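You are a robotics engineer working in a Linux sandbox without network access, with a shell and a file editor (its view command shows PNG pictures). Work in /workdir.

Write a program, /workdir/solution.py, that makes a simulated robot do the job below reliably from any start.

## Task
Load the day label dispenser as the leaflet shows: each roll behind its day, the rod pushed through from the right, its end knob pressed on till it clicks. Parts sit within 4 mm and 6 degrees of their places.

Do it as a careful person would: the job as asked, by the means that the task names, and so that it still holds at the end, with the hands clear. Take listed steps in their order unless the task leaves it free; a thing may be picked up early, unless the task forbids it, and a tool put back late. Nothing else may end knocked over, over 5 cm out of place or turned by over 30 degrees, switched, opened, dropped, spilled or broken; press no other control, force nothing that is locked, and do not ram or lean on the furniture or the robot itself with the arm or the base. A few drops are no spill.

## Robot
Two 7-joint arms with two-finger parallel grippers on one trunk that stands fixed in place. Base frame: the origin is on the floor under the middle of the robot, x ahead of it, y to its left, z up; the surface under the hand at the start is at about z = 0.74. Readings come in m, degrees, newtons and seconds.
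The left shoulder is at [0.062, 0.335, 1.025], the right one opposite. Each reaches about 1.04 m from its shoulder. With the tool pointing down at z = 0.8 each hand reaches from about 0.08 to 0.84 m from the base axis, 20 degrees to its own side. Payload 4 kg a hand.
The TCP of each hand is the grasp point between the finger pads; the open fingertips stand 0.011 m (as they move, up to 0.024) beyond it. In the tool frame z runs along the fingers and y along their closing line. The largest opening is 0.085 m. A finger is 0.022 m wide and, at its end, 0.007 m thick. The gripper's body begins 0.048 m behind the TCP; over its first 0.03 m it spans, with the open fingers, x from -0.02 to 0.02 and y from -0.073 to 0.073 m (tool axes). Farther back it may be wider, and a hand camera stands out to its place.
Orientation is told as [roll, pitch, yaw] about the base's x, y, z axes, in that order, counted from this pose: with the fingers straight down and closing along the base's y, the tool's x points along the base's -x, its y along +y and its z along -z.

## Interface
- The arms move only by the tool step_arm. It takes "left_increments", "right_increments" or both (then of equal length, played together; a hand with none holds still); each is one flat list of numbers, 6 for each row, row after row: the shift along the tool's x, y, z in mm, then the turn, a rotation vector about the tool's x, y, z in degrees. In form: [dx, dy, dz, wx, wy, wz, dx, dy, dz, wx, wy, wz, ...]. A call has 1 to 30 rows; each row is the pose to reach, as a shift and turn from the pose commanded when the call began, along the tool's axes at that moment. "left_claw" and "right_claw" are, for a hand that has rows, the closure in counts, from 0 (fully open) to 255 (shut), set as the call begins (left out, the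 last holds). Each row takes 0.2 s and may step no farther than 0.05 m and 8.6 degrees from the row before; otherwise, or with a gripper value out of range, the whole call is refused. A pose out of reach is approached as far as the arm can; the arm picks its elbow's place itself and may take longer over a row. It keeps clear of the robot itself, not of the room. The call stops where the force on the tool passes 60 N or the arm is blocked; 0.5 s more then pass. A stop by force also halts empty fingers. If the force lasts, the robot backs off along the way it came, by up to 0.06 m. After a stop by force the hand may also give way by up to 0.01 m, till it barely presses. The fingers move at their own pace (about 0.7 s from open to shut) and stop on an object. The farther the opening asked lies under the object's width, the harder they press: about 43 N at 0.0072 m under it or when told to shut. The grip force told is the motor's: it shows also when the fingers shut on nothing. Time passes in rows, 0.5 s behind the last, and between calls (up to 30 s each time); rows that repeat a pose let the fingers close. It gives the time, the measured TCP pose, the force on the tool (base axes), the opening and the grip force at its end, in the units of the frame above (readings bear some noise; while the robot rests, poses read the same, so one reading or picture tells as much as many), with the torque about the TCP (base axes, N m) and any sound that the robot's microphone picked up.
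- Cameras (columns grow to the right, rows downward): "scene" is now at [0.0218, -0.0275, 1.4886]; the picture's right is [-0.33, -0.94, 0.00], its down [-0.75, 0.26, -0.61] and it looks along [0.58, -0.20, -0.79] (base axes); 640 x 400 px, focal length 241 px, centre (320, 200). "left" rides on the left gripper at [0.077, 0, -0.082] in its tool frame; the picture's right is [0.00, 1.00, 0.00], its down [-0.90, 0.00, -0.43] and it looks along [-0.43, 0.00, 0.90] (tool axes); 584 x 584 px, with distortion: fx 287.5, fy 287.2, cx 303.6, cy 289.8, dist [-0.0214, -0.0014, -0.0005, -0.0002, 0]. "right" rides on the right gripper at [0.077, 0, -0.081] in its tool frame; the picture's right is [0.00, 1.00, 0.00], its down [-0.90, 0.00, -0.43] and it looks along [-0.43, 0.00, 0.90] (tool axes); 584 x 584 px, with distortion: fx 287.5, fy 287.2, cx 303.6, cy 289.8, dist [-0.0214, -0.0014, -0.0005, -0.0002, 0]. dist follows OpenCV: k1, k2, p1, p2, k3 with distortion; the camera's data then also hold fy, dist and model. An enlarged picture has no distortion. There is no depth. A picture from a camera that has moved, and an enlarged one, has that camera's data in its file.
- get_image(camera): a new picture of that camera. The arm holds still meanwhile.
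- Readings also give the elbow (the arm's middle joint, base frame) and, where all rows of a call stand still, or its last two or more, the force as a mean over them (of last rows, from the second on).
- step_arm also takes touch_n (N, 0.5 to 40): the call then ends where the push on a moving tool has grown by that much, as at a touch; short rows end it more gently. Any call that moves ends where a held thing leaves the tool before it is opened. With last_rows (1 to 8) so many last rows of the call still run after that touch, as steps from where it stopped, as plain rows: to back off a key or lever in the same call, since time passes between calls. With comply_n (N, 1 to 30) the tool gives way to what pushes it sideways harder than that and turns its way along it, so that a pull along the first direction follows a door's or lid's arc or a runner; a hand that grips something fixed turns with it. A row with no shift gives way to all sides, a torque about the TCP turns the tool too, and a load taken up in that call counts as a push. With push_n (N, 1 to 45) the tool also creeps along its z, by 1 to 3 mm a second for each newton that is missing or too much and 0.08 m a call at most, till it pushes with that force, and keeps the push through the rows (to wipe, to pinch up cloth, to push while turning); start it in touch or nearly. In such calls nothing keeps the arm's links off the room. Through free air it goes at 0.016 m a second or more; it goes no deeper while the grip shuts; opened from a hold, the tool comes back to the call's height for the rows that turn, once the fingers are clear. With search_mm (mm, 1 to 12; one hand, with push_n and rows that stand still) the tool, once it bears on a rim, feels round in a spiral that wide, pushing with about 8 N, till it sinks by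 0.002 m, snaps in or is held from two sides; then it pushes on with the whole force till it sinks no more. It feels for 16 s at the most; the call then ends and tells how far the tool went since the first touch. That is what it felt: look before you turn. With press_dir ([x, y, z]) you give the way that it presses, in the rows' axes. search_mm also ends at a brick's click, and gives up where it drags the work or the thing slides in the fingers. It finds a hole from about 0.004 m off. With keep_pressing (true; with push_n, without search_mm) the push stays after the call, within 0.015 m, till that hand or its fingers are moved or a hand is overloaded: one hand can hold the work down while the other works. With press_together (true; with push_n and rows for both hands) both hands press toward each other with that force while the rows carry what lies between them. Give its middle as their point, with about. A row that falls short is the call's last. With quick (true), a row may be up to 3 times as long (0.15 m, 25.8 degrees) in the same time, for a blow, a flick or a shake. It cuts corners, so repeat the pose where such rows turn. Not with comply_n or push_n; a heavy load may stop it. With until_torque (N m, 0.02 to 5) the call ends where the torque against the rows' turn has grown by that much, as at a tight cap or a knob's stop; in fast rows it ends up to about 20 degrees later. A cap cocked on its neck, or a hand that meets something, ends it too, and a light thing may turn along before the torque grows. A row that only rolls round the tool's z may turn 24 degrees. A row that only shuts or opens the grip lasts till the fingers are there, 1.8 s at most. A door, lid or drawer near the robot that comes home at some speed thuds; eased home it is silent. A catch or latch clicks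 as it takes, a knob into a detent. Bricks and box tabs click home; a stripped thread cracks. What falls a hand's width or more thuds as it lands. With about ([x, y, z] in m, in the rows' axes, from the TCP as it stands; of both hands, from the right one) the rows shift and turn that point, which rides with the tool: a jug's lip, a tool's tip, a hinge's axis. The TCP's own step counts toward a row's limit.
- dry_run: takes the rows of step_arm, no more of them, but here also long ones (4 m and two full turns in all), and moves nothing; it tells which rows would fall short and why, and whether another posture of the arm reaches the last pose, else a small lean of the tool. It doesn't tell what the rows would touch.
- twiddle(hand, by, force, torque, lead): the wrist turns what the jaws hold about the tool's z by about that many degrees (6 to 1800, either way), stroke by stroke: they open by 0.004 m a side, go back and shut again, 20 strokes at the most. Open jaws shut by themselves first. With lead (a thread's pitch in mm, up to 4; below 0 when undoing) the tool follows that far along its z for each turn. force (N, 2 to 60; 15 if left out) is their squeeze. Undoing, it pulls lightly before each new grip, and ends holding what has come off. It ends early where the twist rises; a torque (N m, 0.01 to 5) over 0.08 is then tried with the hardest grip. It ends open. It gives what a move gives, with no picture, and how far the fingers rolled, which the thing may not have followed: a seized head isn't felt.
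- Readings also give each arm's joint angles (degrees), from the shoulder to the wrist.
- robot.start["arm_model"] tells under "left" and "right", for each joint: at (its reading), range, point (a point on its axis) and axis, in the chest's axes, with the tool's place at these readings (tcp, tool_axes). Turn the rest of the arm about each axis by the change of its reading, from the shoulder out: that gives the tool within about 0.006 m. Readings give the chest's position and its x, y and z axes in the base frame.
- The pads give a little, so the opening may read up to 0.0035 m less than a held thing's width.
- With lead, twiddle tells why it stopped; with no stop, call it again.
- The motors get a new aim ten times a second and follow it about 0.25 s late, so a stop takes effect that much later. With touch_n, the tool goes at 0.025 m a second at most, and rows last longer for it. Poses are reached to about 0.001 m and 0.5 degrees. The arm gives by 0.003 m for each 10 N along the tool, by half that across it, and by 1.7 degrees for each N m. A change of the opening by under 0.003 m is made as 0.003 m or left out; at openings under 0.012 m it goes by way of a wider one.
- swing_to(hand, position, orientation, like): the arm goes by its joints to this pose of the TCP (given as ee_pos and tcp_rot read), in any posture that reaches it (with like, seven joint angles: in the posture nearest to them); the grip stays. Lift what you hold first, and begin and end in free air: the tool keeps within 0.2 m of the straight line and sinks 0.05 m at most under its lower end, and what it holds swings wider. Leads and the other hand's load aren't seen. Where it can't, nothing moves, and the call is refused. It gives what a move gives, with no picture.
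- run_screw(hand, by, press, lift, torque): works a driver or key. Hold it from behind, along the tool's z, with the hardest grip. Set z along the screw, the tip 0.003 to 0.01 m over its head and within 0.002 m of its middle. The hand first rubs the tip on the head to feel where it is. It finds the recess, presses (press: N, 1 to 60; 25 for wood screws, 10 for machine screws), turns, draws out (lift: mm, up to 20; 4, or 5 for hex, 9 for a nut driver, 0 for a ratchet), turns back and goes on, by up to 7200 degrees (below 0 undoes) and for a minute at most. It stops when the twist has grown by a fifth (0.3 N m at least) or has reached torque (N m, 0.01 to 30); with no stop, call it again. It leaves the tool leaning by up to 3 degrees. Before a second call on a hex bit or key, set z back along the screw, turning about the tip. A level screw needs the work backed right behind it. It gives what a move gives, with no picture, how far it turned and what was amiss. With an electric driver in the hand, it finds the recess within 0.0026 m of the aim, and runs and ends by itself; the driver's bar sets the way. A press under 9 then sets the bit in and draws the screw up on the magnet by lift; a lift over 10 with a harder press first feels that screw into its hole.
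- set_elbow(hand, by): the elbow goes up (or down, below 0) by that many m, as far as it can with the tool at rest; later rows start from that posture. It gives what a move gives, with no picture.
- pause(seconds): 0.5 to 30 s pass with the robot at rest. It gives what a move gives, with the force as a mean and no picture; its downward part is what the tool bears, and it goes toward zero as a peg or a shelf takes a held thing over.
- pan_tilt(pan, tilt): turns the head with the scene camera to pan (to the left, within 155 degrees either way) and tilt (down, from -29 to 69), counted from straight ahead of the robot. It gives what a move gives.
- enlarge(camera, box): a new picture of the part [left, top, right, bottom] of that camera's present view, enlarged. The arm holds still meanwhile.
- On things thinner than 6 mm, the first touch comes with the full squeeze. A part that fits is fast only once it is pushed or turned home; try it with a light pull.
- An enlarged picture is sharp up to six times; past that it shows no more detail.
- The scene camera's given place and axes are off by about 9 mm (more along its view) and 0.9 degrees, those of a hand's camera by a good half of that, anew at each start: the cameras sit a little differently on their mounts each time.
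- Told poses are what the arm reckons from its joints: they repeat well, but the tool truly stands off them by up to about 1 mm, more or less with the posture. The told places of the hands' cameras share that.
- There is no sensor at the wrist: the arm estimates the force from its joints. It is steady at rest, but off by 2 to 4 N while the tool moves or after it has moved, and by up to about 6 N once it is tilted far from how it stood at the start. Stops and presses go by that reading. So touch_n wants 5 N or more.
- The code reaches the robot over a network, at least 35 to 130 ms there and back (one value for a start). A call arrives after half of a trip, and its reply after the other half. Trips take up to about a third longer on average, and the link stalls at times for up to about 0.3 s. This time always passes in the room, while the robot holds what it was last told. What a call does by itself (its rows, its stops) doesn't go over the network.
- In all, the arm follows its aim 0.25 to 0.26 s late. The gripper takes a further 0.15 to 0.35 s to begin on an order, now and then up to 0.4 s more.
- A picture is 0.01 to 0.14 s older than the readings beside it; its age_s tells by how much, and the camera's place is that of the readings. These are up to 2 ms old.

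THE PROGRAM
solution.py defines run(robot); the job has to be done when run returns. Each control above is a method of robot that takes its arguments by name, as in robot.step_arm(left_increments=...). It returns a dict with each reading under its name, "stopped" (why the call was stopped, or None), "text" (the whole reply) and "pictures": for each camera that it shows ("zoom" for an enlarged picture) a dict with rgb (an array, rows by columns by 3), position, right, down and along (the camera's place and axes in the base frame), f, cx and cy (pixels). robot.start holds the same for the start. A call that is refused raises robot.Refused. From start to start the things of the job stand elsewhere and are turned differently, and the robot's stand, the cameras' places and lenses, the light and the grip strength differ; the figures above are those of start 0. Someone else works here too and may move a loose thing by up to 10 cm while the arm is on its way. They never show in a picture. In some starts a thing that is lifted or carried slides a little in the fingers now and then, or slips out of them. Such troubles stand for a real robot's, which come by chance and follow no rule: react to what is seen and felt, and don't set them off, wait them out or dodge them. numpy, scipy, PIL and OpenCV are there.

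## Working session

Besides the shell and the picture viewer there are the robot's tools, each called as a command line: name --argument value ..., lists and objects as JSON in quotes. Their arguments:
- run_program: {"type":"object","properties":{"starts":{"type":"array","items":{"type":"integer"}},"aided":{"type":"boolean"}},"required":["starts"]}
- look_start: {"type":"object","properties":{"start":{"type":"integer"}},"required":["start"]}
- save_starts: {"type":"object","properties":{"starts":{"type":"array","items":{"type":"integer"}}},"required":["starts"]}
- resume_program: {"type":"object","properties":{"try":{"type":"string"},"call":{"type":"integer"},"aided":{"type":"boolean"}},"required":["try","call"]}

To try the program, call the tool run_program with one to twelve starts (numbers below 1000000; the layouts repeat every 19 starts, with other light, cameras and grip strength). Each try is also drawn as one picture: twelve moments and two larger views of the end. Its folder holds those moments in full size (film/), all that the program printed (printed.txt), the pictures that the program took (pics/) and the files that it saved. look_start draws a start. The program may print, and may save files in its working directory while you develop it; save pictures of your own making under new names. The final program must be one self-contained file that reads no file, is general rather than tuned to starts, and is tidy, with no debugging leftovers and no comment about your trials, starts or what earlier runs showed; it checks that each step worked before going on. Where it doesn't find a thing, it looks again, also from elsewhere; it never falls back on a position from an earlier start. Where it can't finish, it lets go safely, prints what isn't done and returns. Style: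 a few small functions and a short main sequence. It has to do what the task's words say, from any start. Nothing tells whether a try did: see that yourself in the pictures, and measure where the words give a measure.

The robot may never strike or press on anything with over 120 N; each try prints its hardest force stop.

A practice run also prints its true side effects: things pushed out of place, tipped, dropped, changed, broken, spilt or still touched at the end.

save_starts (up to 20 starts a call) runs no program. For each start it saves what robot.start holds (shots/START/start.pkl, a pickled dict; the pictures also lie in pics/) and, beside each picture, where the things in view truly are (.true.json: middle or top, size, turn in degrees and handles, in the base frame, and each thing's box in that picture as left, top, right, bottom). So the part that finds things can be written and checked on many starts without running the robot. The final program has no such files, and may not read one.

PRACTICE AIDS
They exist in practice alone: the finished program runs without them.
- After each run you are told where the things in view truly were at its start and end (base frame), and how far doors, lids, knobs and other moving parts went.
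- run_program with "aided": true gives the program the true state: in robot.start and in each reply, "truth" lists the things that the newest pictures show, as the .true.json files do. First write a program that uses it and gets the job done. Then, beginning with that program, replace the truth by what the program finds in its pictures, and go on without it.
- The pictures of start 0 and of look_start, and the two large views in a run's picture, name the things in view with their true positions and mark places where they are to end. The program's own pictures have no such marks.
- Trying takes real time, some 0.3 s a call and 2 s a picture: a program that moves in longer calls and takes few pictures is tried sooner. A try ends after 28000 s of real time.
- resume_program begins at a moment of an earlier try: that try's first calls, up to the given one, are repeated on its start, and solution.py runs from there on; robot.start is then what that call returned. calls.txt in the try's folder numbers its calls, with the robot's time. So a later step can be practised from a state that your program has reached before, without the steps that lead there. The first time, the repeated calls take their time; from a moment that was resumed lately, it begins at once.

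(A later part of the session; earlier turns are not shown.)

```bash
cd /workdir && ls && cat mk.sh && wc -l dev/*.py && cat dev/core.py dev/dbg.py
```

```text
__pycache__
cal4.pkl
cal4b.pkl
col.py
dev
dv.py
g0.py
g1.py
g2.py
g3.py
jumps.py
lane.py
lay.py
ld.py
lib0.py
m1.py
m2.py
m3.py
mk.sh
mont.py
old
pic.py
pics
reach.py
runs
shots
solution.py
start0
t.py
t1.py
t10.py
t11.py
t12.py
t13.py
t14.py
t2.py
t3.py
t4.py
t5.py
t6.py
t7.py
t8.py
t9.py
tab.py
top.py
tr.py
cd /workdir; cat dev/core.py dev/vis.py dev/hand.py dev/job.py dev/dbg.py $1 > solution.py; python -m py_compile solution.py && wc -l solution.py
   79 dev/core.py
   90 dev/dbg.py
  248 dev/hand.py
  486 dev/job.py
  150 dev/job0.py
    6 dev/t.py
  309 dev/vis.py
 1368 total
"""Loads the day label dispenser: dividers, rolls, rod, end knob.

Lengths are in mm, angles in degrees, poses are 4 x 4 matrices. The dispenser's frame lies on the table under the middle
of the rod, with x away from the day strip and y toward Monday. Every round part has its axis along its own y.
"""
from contextlib import suppress
from copy import copy
from dataclasses import dataclass
from itertools import product

import cv2
import numpy as np
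from numpy.linalg import inv, norm
from scipy.ndimage import gaussian_filter1d, map_coordinates
from scipy.optimize import least_squares
from scipy.spatial import ConvexHull
from scipy.spatial.transform import Rotation

TABLE = 740.0
DOWN = np.diag([-1.0, 1.0, -1.0, 1.0])


class Unfinished(Exception):
    """The job can't go on."""


class Slipped(Exception):
    """A part has left the fingers."""


# ---------------------------------------------------------------- poses

def shift(x=0.0, y=0.0, z=0.0):
    T = np.eye(4)
    T[:3, 3] = x, y, z
    return T


def turn(x=0.0, y=0.0, z=0.0):
    T = np.eye(4)
    T[:3, :3] = Rotation.from_rotvec([x, y, z], degrees=True).as_matrix()
    return T


def twist(v):
    return shift(*v[:3]) @ turn(*v[3:6])


def untwist(T):
    return np.r_[T[:3, 3], Rotation.from_matrix(T[:3, :3]).as_rotvec(degrees=True)]


def apply(T, points):
    return np.asarray(points, float) @ T[:3, :3].T + T[:3, 3]


def heading(T):
    return np.degrees(np.arctan2(-T[0, 1], T[1, 1]))


def apart(A, B):
    return norm(A[:3, 3] - B[:3, 3])


def unit(v):
    return v / norm(v)


def between(a, b):
    return np.degrees(np.arccos(np.clip(unit(a) @ unit(b), -1, 1)))


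def forward(T):
    return T if abs(heading(T)) < 90 else T @ turn(z=180)


def upright(T):
    """T rolled about its y till its z is uppermost."""
    return T @ turn(y=np.degrees(np.arctan2(T[2, 0], T[2, 2])))


# ---- development only
_state = {'reply': None, 'n': 0}


def _fmt(v):
    if isinstance(v, np.ndarray) and v.shape == (4, 4):
        return _fmt(untwist(v))
    if isinstance(v, (np.ndarray, list, tuple)):
        return '[' + ' '.join(_fmt(x) for x in v) + ']'
    if isinstance(v, (float, np.floating)):
        return f'{v:.2f}' if abs(v) < 1.5 else f'{v:.1f}'
    return str(v)


_logfile = open('log.txt', 'w')


def log(*a):
    print(_state['n'], *map(_fmt, a), file=_logfile, flush=True)


class _Spy:
    def __init__(self, robot):
        self.robot, self.start, self.Refused = robot, robot.start, robot.Refused
        self.last = {}

    def __getattr__(self, name):
        def call(**k):
            r = getattr(self.robot, name)(**k)
            _state['n'] += 1
            if r.get('stopped') and ('touch_n' not in k or 'touch' not in r['stopped'] and 'force' not in r['stopped']):
                log('STOP', name, r['stopped'][:200])
            for line in r['text'].splitlines():
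                if any(w in line.lower() for w in ('sound', 'click', 'thud', 'heard')):
                    log('SOUND', line[:200])
            _watch(r)
            if name in ('enlarge', 'get_image') and r.get('truth'):
                print(_state['n'], [(t['name'], t['centre'], t['yaw'], t['tilt']) for t in r['truth']], file=_truthfile, flush=True)
            return r
        return call


_truthfile = open('truth.txt', 'w')
_run = run


def run(robot):
    _run(_Spy(robot))


def _keep(job):
    import pickle
    state = dict(base=job.base, mounts=[h.mount for h in job.hands], poses=[p.pose for p in job.parts],
                 waiting=[job.parts.index(p) for p in job.waiting], home=(job.home.T, job.home.H) if hasattr(job, 'home') else None)
    pickle.dump(state, open(f"state{_state['n']:03d}.pkl", 'wb'))


def _restore(robot, path):
    import pickle
    state = pickle.load(open(path, 'rb'))
    job = _state['job'] = Job(robot)
    job.base, job.waiting = state['base'], [job.parts[i] for i in state['waiting']]
    for h, m in zip(job.hands, state['mounts']):
        h.mount = m
    for p, T in zip(job.parts, state['poses']):
        p.pose = T
    if state['home']:
        job.home = Grip(job.right, *state['home'], 23, 39)
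    return job


def _watch(r):
    job = _state.get('job')
    for hand in job.hands if job and r.get('truth') and 'left_ee_pos' in r else ():
        if hand.part:
            probe = copy(hand)
            probe.read(r)
            T = probe.pose @ hand.held
            mid = apply(T, [0, 0, -28] if hand.part.bodies is DIVIDER else [0, 120, 0] if hand.part.bodies is ROD else [0, 0, 0])
            kind = {'divider': 'roll divider', 'rod': 'dispenser rod', 'dispenser': 'xx'}.get(hand.part.name.split()[0], hand.part.name.lower().split()[0])
            near = [t for t in r['truth'] if kind in t['name'] and 'pad' not in t['name'] and 'rest' not in t['name']]
            if near:
                t = min(near, key=lambda t: norm(1000 * np.array(t['centre']) - mid))
                off = 1000 * np.array(t['centre']) - mid
                last = _state.get(hand.name, np.zeros(3))
                if norm(off) > 4 and norm(off - last) > 3:
                    log('TRUE', hand.part.name, 'off', off, 'at', 1000 * np.array(t['centre']), t['yaw'], t['tilt'], probe.opening)
                _state[hand.name] = off
```

```bash
cd /workdir && cat dev/vis.py
```

```text
# ---------------------------------------------------------------- shapes

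def box(xs, ys, zs):
    return np.array(list(product(xs, ys, zs)), float)


def lathe(*rings):
    """A body that is round about y, from the (y, radius) of its rings."""
    return np.array([[r * np.cos(a), y, r * np.sin(a)] for y, r in rings for a in np.arange(24) * np.pi / 12])


def bay(i):
    return (3 - i) * 31.0


def tips(width):
    """How far the fingertips stand beyond the TCP."""
    return np.interp(width, [0, 25, 52, 69, 85], [24.2, 23.9, 20.8, 16.6, 11])


def gripper(width):
    """The fingers and the body as convex pieces in the tool's frame."""
    tip, y = tips(width), width / 2
    joint = box((-15, 15), (y + 1, y + 20), [tip - 40])
    side = [np.r_[joint, box((-12, 12), (y - 1, y + 9), [tip + 1])], np.r_[joint, box((-21, 21), (12, 76), [-75])]]
    return side + [body * [1, -1, 1] for body in side] + [box((-38, 38), (-45, 45), (-78, -68))]


def intrudes(T, width, hulls):
    """Whether the gripper with its camera, standing at T, reaches into any of the convex hulls."""
    pieces = gripper(width) + [CAMERA]
    points = apply(T, np.concatenate([(p[:, None] * t + p * (1 - t)).reshape(-1, 3) for p in pieces for t in (0.25, 0.5)]))
    return any((points @ hull.equations[:, :3].T + hull.equations[:, 3]).max(1).min() < -1.1 for hull in hulls)


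DAYS = {"Monday": (220, 1.1), "Tuesday": (48, 1.35), "Wednesday": (1, 1.15), "Thursday": (21, 0.62),
        "Friday": (133, 0.85), "Saturday": (25, 1.35), "Sunday": None}
CAMERA = box((50, 100), (-24, 24), (-110, -70))
STRIP = [box((-60.6, -41.4), (bay(i) - 13.9, bay(i) + 13.9), [10.4]) for i in range(7)]
STRIP_CORNERS = box((-63, -39), (-112, 112), [10.4])
TUB = box((-38, 38), (-113, 113), (10, 33))
DISPENSER = [box((-67, 46), (-115, 115), (0, 12)), box((-39, 39), (-115, 115), (0, 60))]
LABELS = [box((-63, -37), (-112, 112), [10.4]), box([-37], (-112, 112), (10, 31))]
CASE = [box((-65, 44), (-113, 113), (0, 10))] + [body * [side, side, 1] for side in (-1, 1) for body in
                                                 (box((28, 37), (-113, 113), (0, 31.5)), box((-37, 37), (107, 113), (0, 56)))]
TABLE_TOP = box((0, 1500), (-1000, 1000), (TABLE - 100, TABLE - 2))
DIVIDER = [np.r_[box((-32.5, 32.5), (-1.5, 1.5), (-66, -8)), box((-13, 13), (-1.5, 1.5), [10])]]
DIVIDER_EDGE = [np.r_[box([32.5], (-1.5, 1.5), (-66, -8)), box([19], (-1.5, 1.5), [4.5])]]
HOLE = np.array([0, 0, -38.0])
ROLL = [lathe((-12, 25.8), (12, 25.8))]
KNOB = [lathe((-13, 12), (11, 12), (13, 10))]
ROD = [lathe((-13, 9.5), (-11, 11.5), (13, 11.5)), lathe((13, 5), (252, 5), (253, 4))]
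BUSH = [lathe((0, 12))]


# ---------------------------------------------------------------- pictures

class View:
    def __init__(self, picture, mount=np.eye(4)):
        self.told = shift(*1000 * picture["position"])
        axes = np.stack([picture["right"], picture["down"], picture["along"]], 1)
        self.told[:3, :3] = Rotation.from_matrix(axes).as_matrix()
        self.pose = self.told @ mount
        self.f = np.array([picture["f"], picture.get("fy", picture["f"])])
        self.centre = np.array([picture["cx"], picture["cy"]]) - 0.5
        self.dist = np.array(picture.get("dist", np.zeros(5)), float)
        self.rgb = picture["rgb"].astype(np.float32)
        self.size = np.array(self.rgb.shape[1::-1])
        self.free = np.ones(self.rgb.shape[:2], np.uint8)

    def project(self, points, pose=None):
        q = apply(inv(self.pose if pose is None else pose), points)
        x, y = np.moveaxis(np.clip(q[..., :2] / np.maximum(q[..., 2:], 1.0), -2.5, 2.5), -1, 0)
        k1, k2, p1, p2, _ = self.dist
        r = x * x + y * y
        s = 1 + r * (k1 + r * k2)
        bent = [x * s + 2 * p1 * x * y + p2 * (r + 2 * x * x), y * s + p1 * (r + 2 * y * y) + 2 * p2 * x * y]
        return self.centre + self.f * np.stack(bent, -1)

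    def without(self, bodies, T=np.eye(4)):
        """This view with all that lies behind the convex bodies left out."""
        view = copy(self)
        view.free = self.free.copy()
        for body in bodies:
            cv2.fillConvexPoly(view.free, cv2.convexHull(self.project(apply(T, body)).round().astype(np.int32)), 0)
        return view

    def shows(self, uv):
        return cv2.remap(self.free, np.atleast_3d(uv).reshape(len(uv), -1, 2).astype(np.float32), None, cv2.INTER_NEAREST).reshape(uv.shape[:-1]) > 0

    def sample(self, uv):
        return cv2.remap(self.rgb, uv.astype(np.float32), None, cv2.INTER_LINEAR, borderMode=cv2.BORDER_REPLICATE)


def outline(view, body, T):
    """Points round a convex body's silhouette, with the outward normals that it has there in the picture."""
    uv = view.project(apply(T, body))
    a = cv2.convexHull(uv.astype(np.float32), returnPoints=False)[:, 0]
    b = np.roll(a, -1)
    length = norm(uv[b] - uv[a], axis=1)
    counts = np.where(length > 8, np.maximum(length * np.ptp(body, axis=0).max() ** 0.5 * 8 / length.sum(), 3), 1).astype(int)
    side = np.repeat(np.arange(len(a)), counts)
    t = np.concatenate([(np.arange(n) + 1) / (n + 1) for n in counts])[:, None]
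    normal = (uv[b] - uv[a])[:, ::-1] * [1, -1] / (length[:, None] + 1e-9)
    return body[a[side]] * (1 - t) + body[b[side]] * t, normal[side]


def match(view, bodies, T, reach, sign):
    """For each point of the outline the nearest strong edge within reach; sign is 1 for bodies darker than their surround."""
    points, normal = (np.concatenate(part) for part in zip(*(outline(view, body, T) for body in bodies)))
    uv = view.project(apply(T, points))
    seen = view.shows(uv)
    points, uv, normal = points[seen], uv[seen], normal[seen]
    scale = view.f[0] / np.maximum(apply(inv(view.pose) @ T, points)[:, 2], 20)
    if not len(points):
        return points, uv, normal, scale, scale
    span = np.maximum(reach * scale, 1.5)
    steps = np.arange(-np.ceil(span.max()) - 3, np.ceil(span.max()) + 3.1, 0.5)
    line = uv[:, None] + steps[:, None] * normal[:, None]
    profile = sum(view.sample(line + k * normal[:, None, ::-1] * [1, -1]) for k in (-1.5, 0, 1.5)) / 3
    slope = 2 * gaussian_filter1d(profile, 1.6, axis=1, order=1) / (profile.mean((1, 2), keepdims=True) + 20)
    strength = (slope * sign).max(2) if sign else norm(slope, axis=2)
    crest = (strength >= np.roll(strength, 1, 1)) & (strength > np.roll(strength, -1, 1)) & (np.abs(steps) <= span[:, None])
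    merit = crest * np.clip(strength - 0.015, 0, 0.25) ** 0.5 * np.exp(-(steps / span[:, None]) ** 2)
    k = merit.argmax(1).clip(1, len(steps) - 2)
    a, b, c = (strength[np.arange(len(k)), k + d] for d in (-1, 0, 1))
    offset = steps[k] + 0.25 * np.clip((a - c) / (a - 2 * b + c - 1e-9), -2, 2)
    return points, uv + offset[:, None] * normal, normal, scale, merit.max(1)


def fit(view, bodies, T, slack, reaches=(4, 2.5, 1.5, 1), sign=0):
    """The pose near T at which the bodies' outline lies on the picture's edges, and the share of the outline that does."""
    slack = np.r_[slack, 0.3]
    free, start, v = np.flatnonzero(slack), T, np.zeros(7)
    for reach in reaches:
        points, uv, normal, scale, merit = match(view, bodies, T, reach, sign)

        def misses(values):
            v[free] = values
            pixels = ((view.project(apply(start @ twist(v), points)) - uv) * normal).sum(1) + v[6]
            return (pixels / np.maximum(scale, 1.5))[merit > 0]

        def cost(values):
            e = misses(values) / (0.25 * reach)
            return np.r_[np.sign(e) * np.sqrt(np.log1p(e * e)), values / slack[free]]

        miss = misses(least_squares(cost, v[free], method="lm", xtol=1e-3, ftol=1e-4).x)
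        T = start @ twist(v)
    return T, (np.abs(miss) < 0.5).sum() / max(len(points), 25)


def best(fits):
    return max(fits, key=lambda found: found[1], default=(None, 0))


def contrast(view, bodies, T, reach, sign):
    merit = match(view, bodies, T, reach, sign)[4]
    return merit.sum() / max(len(merit), 25)


def best_fit(view, bodies, guesses, slack, sign=0):
    starts = sorted(guesses, key=lambda T: -contrast(view, bodies, T, 3, sign))[:3]
    fits = (fit(view, bodies, T, slack, sign=sign) for T in starts)
    return max(fits, key=lambda found: found[1] + contrast(view, bodies, found[0], 1, sign))


GRID = np.stack(np.meshgrid(np.arange(200.0, 1000, 2.5), np.arange(-720.0, 720, 2.5), indexing="ij"), -1)


def plan(view, height):
    """The picture of the table top laid flat at that height, in colours relative to the table's."""
    uv = view.project(np.dstack([GRID, np.full(GRID.shape[:2], TABLE + height)]))
    rgb, seen = view.sample(uv), view.shows(uv)
    grey = rgb[seen].mean(1)
    rgb /= np.median(rgb[seen][grey >= np.median(grey)], 0)
    soft = cv2.blur(rgb, (5, 5))
    bare = seen & (np.ptp(soft, axis=2) < 0.07 * soft.mean(2)) & (soft.mean(2) > 0.7)
    patches = cv2.findContours(bare.astype(np.uint8), cv2.RETR_EXTERNAL, cv2.CHAIN_APPROX_SIMPLE)[0]
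    top = np.zeros(seen.shape, np.uint8)
    for contour in sorted(patches, key=cv2.contourArea)[-1:]:
        cv2.fillConvexPoly(top, cv2.convexHull(contour), 1)
    return np.where((seen & (top > 0))[..., None], rgb, 1.0).astype(np.float32)


def likeness(rgb, colour):
    """How much each pixel has the colour, given as hue and brightness; None stands for black."""
    hue, sat, val = np.moveaxis(cv2.cvtColor(rgb, cv2.COLOR_RGB2HSV), -1, 0)
    if colour is None:
        return np.clip((0.55 - val) / 0.2, 0, 1) * np.clip((0.4 - sat) / 0.15, 0, 1)
    off = (hue - colour[0] + 180) % 360 - 180
    return np.exp(-(off / 14) ** 2 - (np.log((val + 0.01) / colour[1]) / 0.55) ** 2) * np.clip((sat - 0.25) / 0.2, 0, 1)


def peaks(maps, spots, yaws, count):
    """The poses at which each spot lies highest on its map."""
    top, top_yaw = np.full(GRID.shape[:2], -9.0), np.zeros(GRID.shape[:2])
    for yaw in yaws:
        total = sum(cv2.warpAffine(image, np.array([[1, 0, -y], [0, 1, -x]]), image.shape[::-1])
                    for image, (x, y, _) in zip(maps, apply(turn(z=yaw), spots) / 2.5))
        top_yaw[total > top] = yaw
        top = np.maximum(top, total)
    found, highest = [], top.max()
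    while len(found) < count and top.max() > 0.3 * highest:
        i, j = np.unravel_index(top.argmax(), top.shape)
        found.append(shift(*GRID[i, j], TABLE) @ turn(z=top_yaw[i, j]))
        cv2.circle(top, (int(j), int(i)), 5, -9, -1)
    return found


def fit_strip(view, T, slack=(5, 5, 1, 0, 0, 3)):
    view = view.without([TUB], T)
    guesses = sorted((T @ shift(x, y) for x in range(-9, 10, 3) for y in (-4, 0, 4)), key=lambda G: -contrast(view, STRIP, G, 3, 1))
    return best(fit(view, STRIP, G, slack, (5, 3, 2, 1), 1) for G in guesses[:3])


def find_dispenser(view, slack=(10, 10, 5, 1, 1, 5)):
    rgb = plan(view, 10)
    maps = [cv2.blur(likeness(rgb, colour), (11, 11)) for colour in DAYS.values()]
    return best(fit_strip(view, T @ shift(51), slack) for T in peaks(maps, [[0, bay(i), 0] for i in range(7)], range(0, 360, 3), 4))


def find_patches(like, width, count=4):
    """The places of that width that stand higher on the map than all around them."""
    n = round(width / 2.5)
    like = cv2.GaussianBlur(like, (0, 0), n / 4)
    return peaks([like - cv2.dilate(like, cv2.circle(np.zeros((2 * n + 1, 2 * n + 1), np.uint8), (n, n), n, 1))], [[0, 0, 0]], [0], count)


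def cover(like, eye, body, poses):
    """For each pose, how much higher the map of the table lies just inside the body's shadow than just outside."""
    rays = body @ poses[:, :3, :3].transpose(0, 2, 1) + poses[:, None, :3, 3] - eye
    cast = (eye[:2] + rays[..., :2] * (TABLE - eye[2]) / rays[..., 2:] - GRID[0, 0]) / 2.5
    rim = np.take_along_axis(cast, (cast @ lathe((0, 1)).T[::2]).argmax(1)[..., None], 1)
    side = np.roll(rim, -1, 1) - rim
    length = norm(side, axis=2) + 1e-6
    out = 1.5 * side[..., ::-1] * [1, -1] / length[..., None]
    step = sum(-sign * map_coordinates(like, (rim + t * side + sign * out).T, order=1).T for t in (0.17, 0.5, 0.83) for sign in (-1, 1))
    return (step * length).sum(1) / (length.sum(1) + 20)


def tumble(like, eye, spot, body, mark):
    """Likely poses of a body that may lie any way up, with its mark on the ray from the eye to the spot."""
    dice = np.random.default_rng(0)
    poses = np.tile(np.eye(4), (4000, 1, 1))
    poses[:, :3, :3] = turns = Rotation.random(4000, dice).as_matrix()
    heights = dice.uniform(-60, 60, 4000).clip(0) - ((body - mark) @ turns[:, 2].T).min(0)
    poses[:, :3, 3] = spot + (eye - spot) * heights[:, None] / (eye[2] - TABLE) - turns @ mark
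    poses = poses[cover(like, eye, body, poses).argsort()[-30:]]
    for size in (1, 0.7, 0.4):
        nudges = np.array([twist(v) for v in dice.normal(0, size, (60, 6)) * [3, 3, 3, 7, 7, 7]] + [np.eye(4)])
        tried = poses[:, None] @ shift(*mark) @ nudges @ shift(*-mark)
        scores = cover(like, eye, body, tried.reshape(-1, 4, 4)).reshape(30, -1)
        poses = tried[np.arange(30), scores.argmax(1)]
    return poses[scores.max(1).argsort()[:-13:-1]]


def find_strays(view, part):
    """Yields likely poses for each place that looks like the part; a divider shows by the dark hole in its bright face."""
    rgb, eye = plan(view, 0), view.pose[:3, 3]
    if part.bodies is DIVIDER:
        for T in find_patches(-rgb.min(2), 15, 6):
            face = np.median(rgb[np.abs(norm(GRID - T[:2, 3], axis=2) - 15) < 2], 0)
            yield tumble(np.exp(-(norm(rgb / face - 1, axis=2) / 0.25) ** 2), eye, T[:3, 3], DIVIDER[0], HOLE)
    else:
        like = likeness(rgb, part.colour)
        for T in find_patches(like, 1.1 * part.width):
            yield tumble(like, eye, T[:3, 3], part.bodies[0], np.zeros(3))


def find_stand(view):
    dark = likeness(plan(view, 8), None)
    bar = cv2.blur(dark, (25, 25)) - cv2.blur(dark, (51, 51))
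    return peaks([bar] * 7, [[0, y, 0] for y in range(-105, 106, 35)], range(-90, 90, 3), 1)


def colour_at(view, T):
    """The day's colour that prevails on the roll at T."""
    near = norm(GRID - T[:2, 3], axis=2) < 20
    rgb = plan(view, T[2, 3] - TABLE + 12)[near][None]
    return max(DAYS.values(), key=lambda colour: likeness(rgb, colour).sum())


def fit_held_divider(view, T):
    """The camera sees a held divider edge-on: its sides, and its outermost corner against the dark dispenser."""
    T, support = fit(view, DIVIDER_EDGE, T, (0, 1, 0, 0.5, 0, 0), sign=-1)
    corner = -66 if apply(inv(T), view.pose[:3, 3])[0] > 32.5 else -8
    slides = np.arange(-15, 15, 0.1)
    level = view.sample(view.project(apply(T, box(32.3 + slides, [0], [corner])))[None])[0].mean(1)
    return T @ shift(slides[gaussian_filter1d(level, 2, order=1).argmin()]), support


def details(view, part, T):
    """A part's bodies with the rims of the face that it turns to the camera."""
    facing = unit(apply(inv(T), view.pose[:3, 3]))[1]
    if part.bodies is ROLL and abs(facing) > 0.2:
        return ROLL + [lathe((12 * np.sign(facing), radius)) for radius in (25.8, 14)]
    if part.bodies is DIVIDER and part.astray and abs(facing) > 0.4:
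        return DIVIDER + [lathe((1.5 * np.sign(facing), 6.5)) + HOLE]
    return part.bodies


def measure(view, part, guesses, slack):
    """The best fit of a part; for a divider, an empty place on the dark stand doesn't count."""
    bright = part.bodies is DIVIDER
    T, support = best_fit(view, details(view, part, guesses[0]), guesses, slack, -1 if bright and not part.astray else 0)
    face = view.sample(view.project(apply(T, box((-20, 20), [0], (-55, -15))))[None]).mean()
    return T, support * (not bright or face > 0.38 * np.percentile(view.rgb, 80))
```

```bash
cd /workdir && cat dev/hand.py
```

```text
# ---------------------------------------------------------------- parts and grips

@dataclass(eq=False)
class Part:
    name: str
    bodies: list
    seat: np.ndarray
    width: float
    play: float
    colour: tuple = None
    hands: tuple = ("left", "right")
    pose: np.ndarray = None
    seen: np.ndarray = None
    astray: bool = False

    def corners(self, T):
        return apply(T, np.concatenate(self.bodies))

    def lose(self, T):
        self.pose, self.seen, self.astray = None, T, True


@dataclass(eq=False)
class Grip:
    """A hand at H in the frame of a part at T. A usual grip is one that the part can be put in its place with."""
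    hand: "Hand"
    T: np.ndarray
    H: np.ndarray
    width: float
    gape: float
    usual: bool = True
    cost: float = 0


def grasp(hand, part, lean, share=1.0):
    """The usual pose of the hand on a part; the more it leans, the less deep it goes, to keep off the part's rest."""
    if part.bodies is DIVIDER:
        return turn(y=-lean) @ turn(z=180) @ DOWN @ shift(z=26 * share - 24)
    back, tilt, depth, room = (0, 0, 14, 30) if part.bodies is ROLL else (3.5, 25, 9, 23) if part.bodies is ROD else (3, 0, 6, 11)
    room -= ((part.width + part.play) / 2 + 7) * np.sin(np.radians(abs(lean))) + 11 * np.sin(np.radians(tilt))
    return across(hand, part.width, max(min(room, depth * share), 3), back, lean, tilt)


def across(hand, width, depth, back=0.0, lean=0.0, tilt=0.0):
    """The pose of a hand that shuts along x, its fingertips that deep and its camera to its own side."""
    return (shift(y=back * hand.side) @ turn(y=-lean) @ turn(x=-tilt * hand.side) @ turn(z=180 + 90 * hand.side)
            @ DOWN @ shift(z=depth - tips(width)))


def least_lean(hand, part, *poses):
    return next((lean for lean in range(0, 45, 3) if all(hand.reaches(T @ grasp(hand, part, lean)) for T in poses)), 45)


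def usual_grips(hand, part, T, seat):
    flat = part.bodies is DIVIDER
    ends = [turn(z=0), turn(z=180)] if len(part.hands) == 2 else [turn(z=0)]
    effort = least_lean(hand, part, seat)
    for end, side, lean, share in product(ends, [0] if flat else [0, 180], range(-45, 46, 3), (1, 0.6, 0.25)):
        H = grasp(hand, part, lean, share)
        if hand.name in part.hands and (not flat or lean > -16 and hand.reaches(seat @ H)):
            yield Grip(hand, T @ end @ turn(y=side), H, part.width, part.width + part.play, True, effort + 40 * (1 - share))


def other_grips(hand, part, T):
    """Grips on a part that has fallen: a divider by its faces or by two edges, a round part across its axis."""
    if part.bodies is DIVIDER:
        deep = (4.5, 3, 1.5, 0, -1.5)
        jaws = [(T, shift(z=-33), 3, (-16, -22), 100), (T, shift(z=-28) @ turn(x=90), 76, deep, 125)]
        jaws += [(T, shift(z=z) @ turn(z=90), 65, deep, cost) for z, cost in ((-40, 100), (-22, 110), (-55, 110))]
    else:
        jaws = [(T @ turn(y=angle), turn(x=90), part.width, (0, -4), 100) for angle in range(0, 180, 15) if part.bodies is not ROD]
    for pose, J, width, depths, cost in jaws:
        for angle, spin, depth in product(range(0, 360, 15), (0, 180), depths):
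            H = J @ turn(y=angle) @ turn(z=spin) @ shift(z=depth - tips(width))
            yield Grip(hand, pose, H, width, min(width + 14, 85), False, cost + 4 * (depths[0] - depth))


def meeting(left, right):
    """How a part must be turned so that two hands on it come from above, each from its own side."""
    up, aside = -unit(left[:3, 2] + right[:3, 2] + 1e-6), unit(right[:3, 2] - left[:3, 2] + 1e-6)
    T = np.eye(4)
    T[:3, :3] = np.cross(aside, up), aside, up
    return T


# ---------------------------------------------------------------- hands

class Hand:
    def __init__(self, robot, name):
        self.robot, self.name = robot, name
        self.side = 1 if name == "left" else -1
        self.shoulder = np.array([62.0, 335.0 * self.side, 1025.0])
        self.rest = shift(380, 440 * self.side, 980) @ turn(z=180) @ DOWN
        self.other = self.part = self.grip = self.held = None
        self.read(robot.pause(seconds=0.5))
        self.whole = View(robot.get_image(camera=name)["pictures"][name])
        self.lens = inv(self.pose) @ self.whole.told
        self.mount = np.eye(4)

    def read(self, reply):
        angles = Rotation.from_euler("xyz", reply[self.name + "_tcp_rot"], degrees=True).as_rotvec(degrees=True)
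        self.aim = self.pose = twist(np.r_[1000 * np.array(reply[self.name + "_ee_pos"]), angles]) @ DOWN
        self.opening = 1000 * reply[self.name + "_opening"]

    def check(self, reply):
        """Raises Slipped if the fingers have lost their part."""
        told = f"({self.name} hand): the held thing left" in str(reply["stopped"])
        if self.part and (told or 1000 * reply[self.name + "_opening"] < max(self.grip.width - 5, 1.2)):
            self.part.lose(self.pose @ self.held)
            self.part = None
            raise Slipped

    def reaches(self, T):
        return all(norm(apply(T, [0, 0, z]) - self.shoulder) < 715 for z in (-310, -360))

    def strain(self, T):
        """How awkward a pose is; infinite for one that the arm can't take."""
        slant, spin = between(T[:3, 2], DOWN[:3, 2]), between(T[:2, 0] + 1e-6, (T[:3, 3] - self.shoulder)[:2])
        return slant + max(spin - 120, 0) if slant < 56 and spin < 155 and self.reaches(T) else np.inf

    def play(self, path, width=None, **options):
        """Goes through the poses, a row for each, unless it is stopped."""
        if width is not None:
            options[self.name + "_claw"] = int(np.clip(3 * (85 - width), 0, 255))
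        for i in range(0, len(path), 30):
            rows = [float(v) for T in path[i:i + 30] for v in untwist(inv(self.aim) @ T)]
            reply = self.robot.step_arm(**{self.name + "_increments": rows}, **options)
            self.read(reply)
            self.check(reply)
            self.other.check(reply)
            if reply["stopped"]:
                return
            goal = path[i:i + 30][-1]
            if apart(goal, self.pose) < 2.5:
                self.aim = goal @ twist(0.3 * untwist(inv(goal) @ self.pose))

    def move(self, *poses, step=40.0, **options):
        path = []
        for last, goal in zip((self.aim,) + poses, poses):
            way = untwist(inv(last) @ goal)
            n = int(max(norm(way[:3]) / step, norm(way[3:]) / 8.0)) + 1
            path += [last @ twist(way * (i + 1) / n) for i in range(n)]
        self.play(path, **options)

    def safe_height(self):
        """The height at which the hand and what it holds pass over all that stands on the table."""
        hang = self.pose[2, 3] - self.part.corners(self.pose @ self.held)[:, 2].min() if self.part else 0
        return TABLE + max(125, 102 + hang)

    def travel(self, goal, **options):
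        """Up, across and down to the goal; the wrist turns the way that keeps it off its stops."""
        up, over = (shift(z=max(self.safe_height() - T[2, 3], 0)) @ T for T in (self.pose, goal))
        far = norm(untwist(inv(up) @ over)[3:]) > 130 or up[1, 0] * over[1, 0] < 0 > up[0, 0] + over[0, 0]
        self.move(up, *[shift(*(up + over)[:3, 3] / 2) @ turn(z=180) @ DOWN] * bool(far), over, goal, **options)

    def park(self):
        if apart(self.pose, self.rest) > 10:
            self.travel(self.rest)

    def unwind(self):
        self.read(self.robot.swing_to(hand=self.name, position=list(self.rest[:3, 3] / 1000), orientation=[0, 0, 180],
                                      like=[0, 20, 0, 90, 0, 70, 0]))

    def facing(self, T, distance):
        """The pose from which the camera looks along the -z of T at its origin."""
        return T @ DOWN @ shift(0.15 * distance, 0, -distance) @ shift(*-self.lens[:3, 3])

    def vantage(self, target, distance, spin=180, lean=0):
        """A pose in reach from which the camera looks down on the target."""
        axis = unit((target - self.shoulder)[1::-1] * [1, -1])
        for angle in range(lean, 60, 3):
            T = self.facing(shift(*target) @ turn(*angle * axis) @ turn(z=spin), distance)
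            T[2, 3] = max(T[2, 3], self.safe_height())
            if self.reaches(T):
                break
        return T

    def look(self, points=None, margin=10):
        """A picture from the hand's camera, enlarged round the points if any are given."""
        if points is None:
            picture = self.robot.get_image(camera=self.name)["pictures"][self.name]
        else:
            around = (points[:, None] + box(*[(-margin, margin)] * 3)).reshape(-1, 3)
            uv = self.whole.project(around, self.pose @ self.lens @ self.mount).clip(0, self.whole.size)
            half = max(np.ptp(uv, axis=0).max() / 2, 48)
            middle = ((uv.min(0) + uv.max(0)) / 2).clip(half, self.whole.size - half)
            picture = self.robot.enlarge(camera=self.name, box=[int(v) for v in np.r_[middle - half, middle + half]])["pictures"]["zoom"]
        view = View(picture, self.mount).without(gripper(self.opening), self.pose)
        return view.without(gripper(self.other.opening), self.other.pose) if self.other.part else view

    def survey(self, points=None, margin=10):
        """Like look, but without what the hand holds."""
        view = self.look(points, margin)
        return view.without(self.part.bodies, self.pose @ self.held) if self.part else view

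    def poise(self, grip):
        self.travel(grip.T @ grip.H @ shift(z=-50), width=grip.gape)

    def seize(self, part, grip):
        """From the poise, shuts the fingers on the part; backs off again if they don't find it."""
        goal = grip.T @ grip.H
        self.move(goal @ shift(z=-35), width=grip.gape)
        self.move(goal, step=5, touch_n=8)
        log('reach', part.name, inv(goal) @ self.pose)
        if apart(self.pose, goal) < 4:
            self.play([self.aim], grip.width - 8)
            log('grip', self.opening)
            if -2 < self.opening - grip.width < (0.7 if part.bodies is KNOB else 1.5):
                self.part, self.grip, self.held = part, grip, inv(self.pose) @ grip.T
                return True
            self.play([self.aim], grip.gape)
        self.move(self.pose @ shift(z=-50), step=15)
        return False

    def release(self):
        self.part = None
        self.play([self.aim], self.grip.width + 8)
        self.move(self.pose @ shift(z=-45), step=12)

    def let_go(self):
        """Sets what it holds down where it was taken from."""
        if self.part and apart(self.pose @ self.held, self.grip.T) > 12:
            source = self.grip.T @ self.grip.H
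            self.travel(shift(z=35) @ source)
            self.move(source, step=5, touch_n=7)
        if self.part:
            self.part.pose = self.pose @ self.held
            self.release()

    def holding(self, T):
        """The hand's pose that puts the held part at T."""
        return T @ inv(self.held)

    def slides(self):
        """The poses that the held part may have slid to."""
        pad = self.pose @ shift(z=tips(self.grip.width) - 8)
        return [pad @ twist([x, 0, z, 0, angle, 0]) @ inv(pad) @ self.pose @ self.held
                for x in (0, -5, 5) for z in (0, -4, 4, 8, 12, 16, 20, 25) for angle in (0, -5, 5, -12, 12)]

    def feed(self, T, way, step):
        """Pushes the held part along the way to T for as long as it keeps going; gives how far short it stays."""
        before, short = np.inf, (T - self.pose @ self.held)[:3, 3] @ way
        while 0.7 < short < before - 1.5:
            self.move(self.holding(T), step=step, touch_n=7)
            before, short = short, (T - self.pose @ self.held)[:3, 3] @ way
        return short
```

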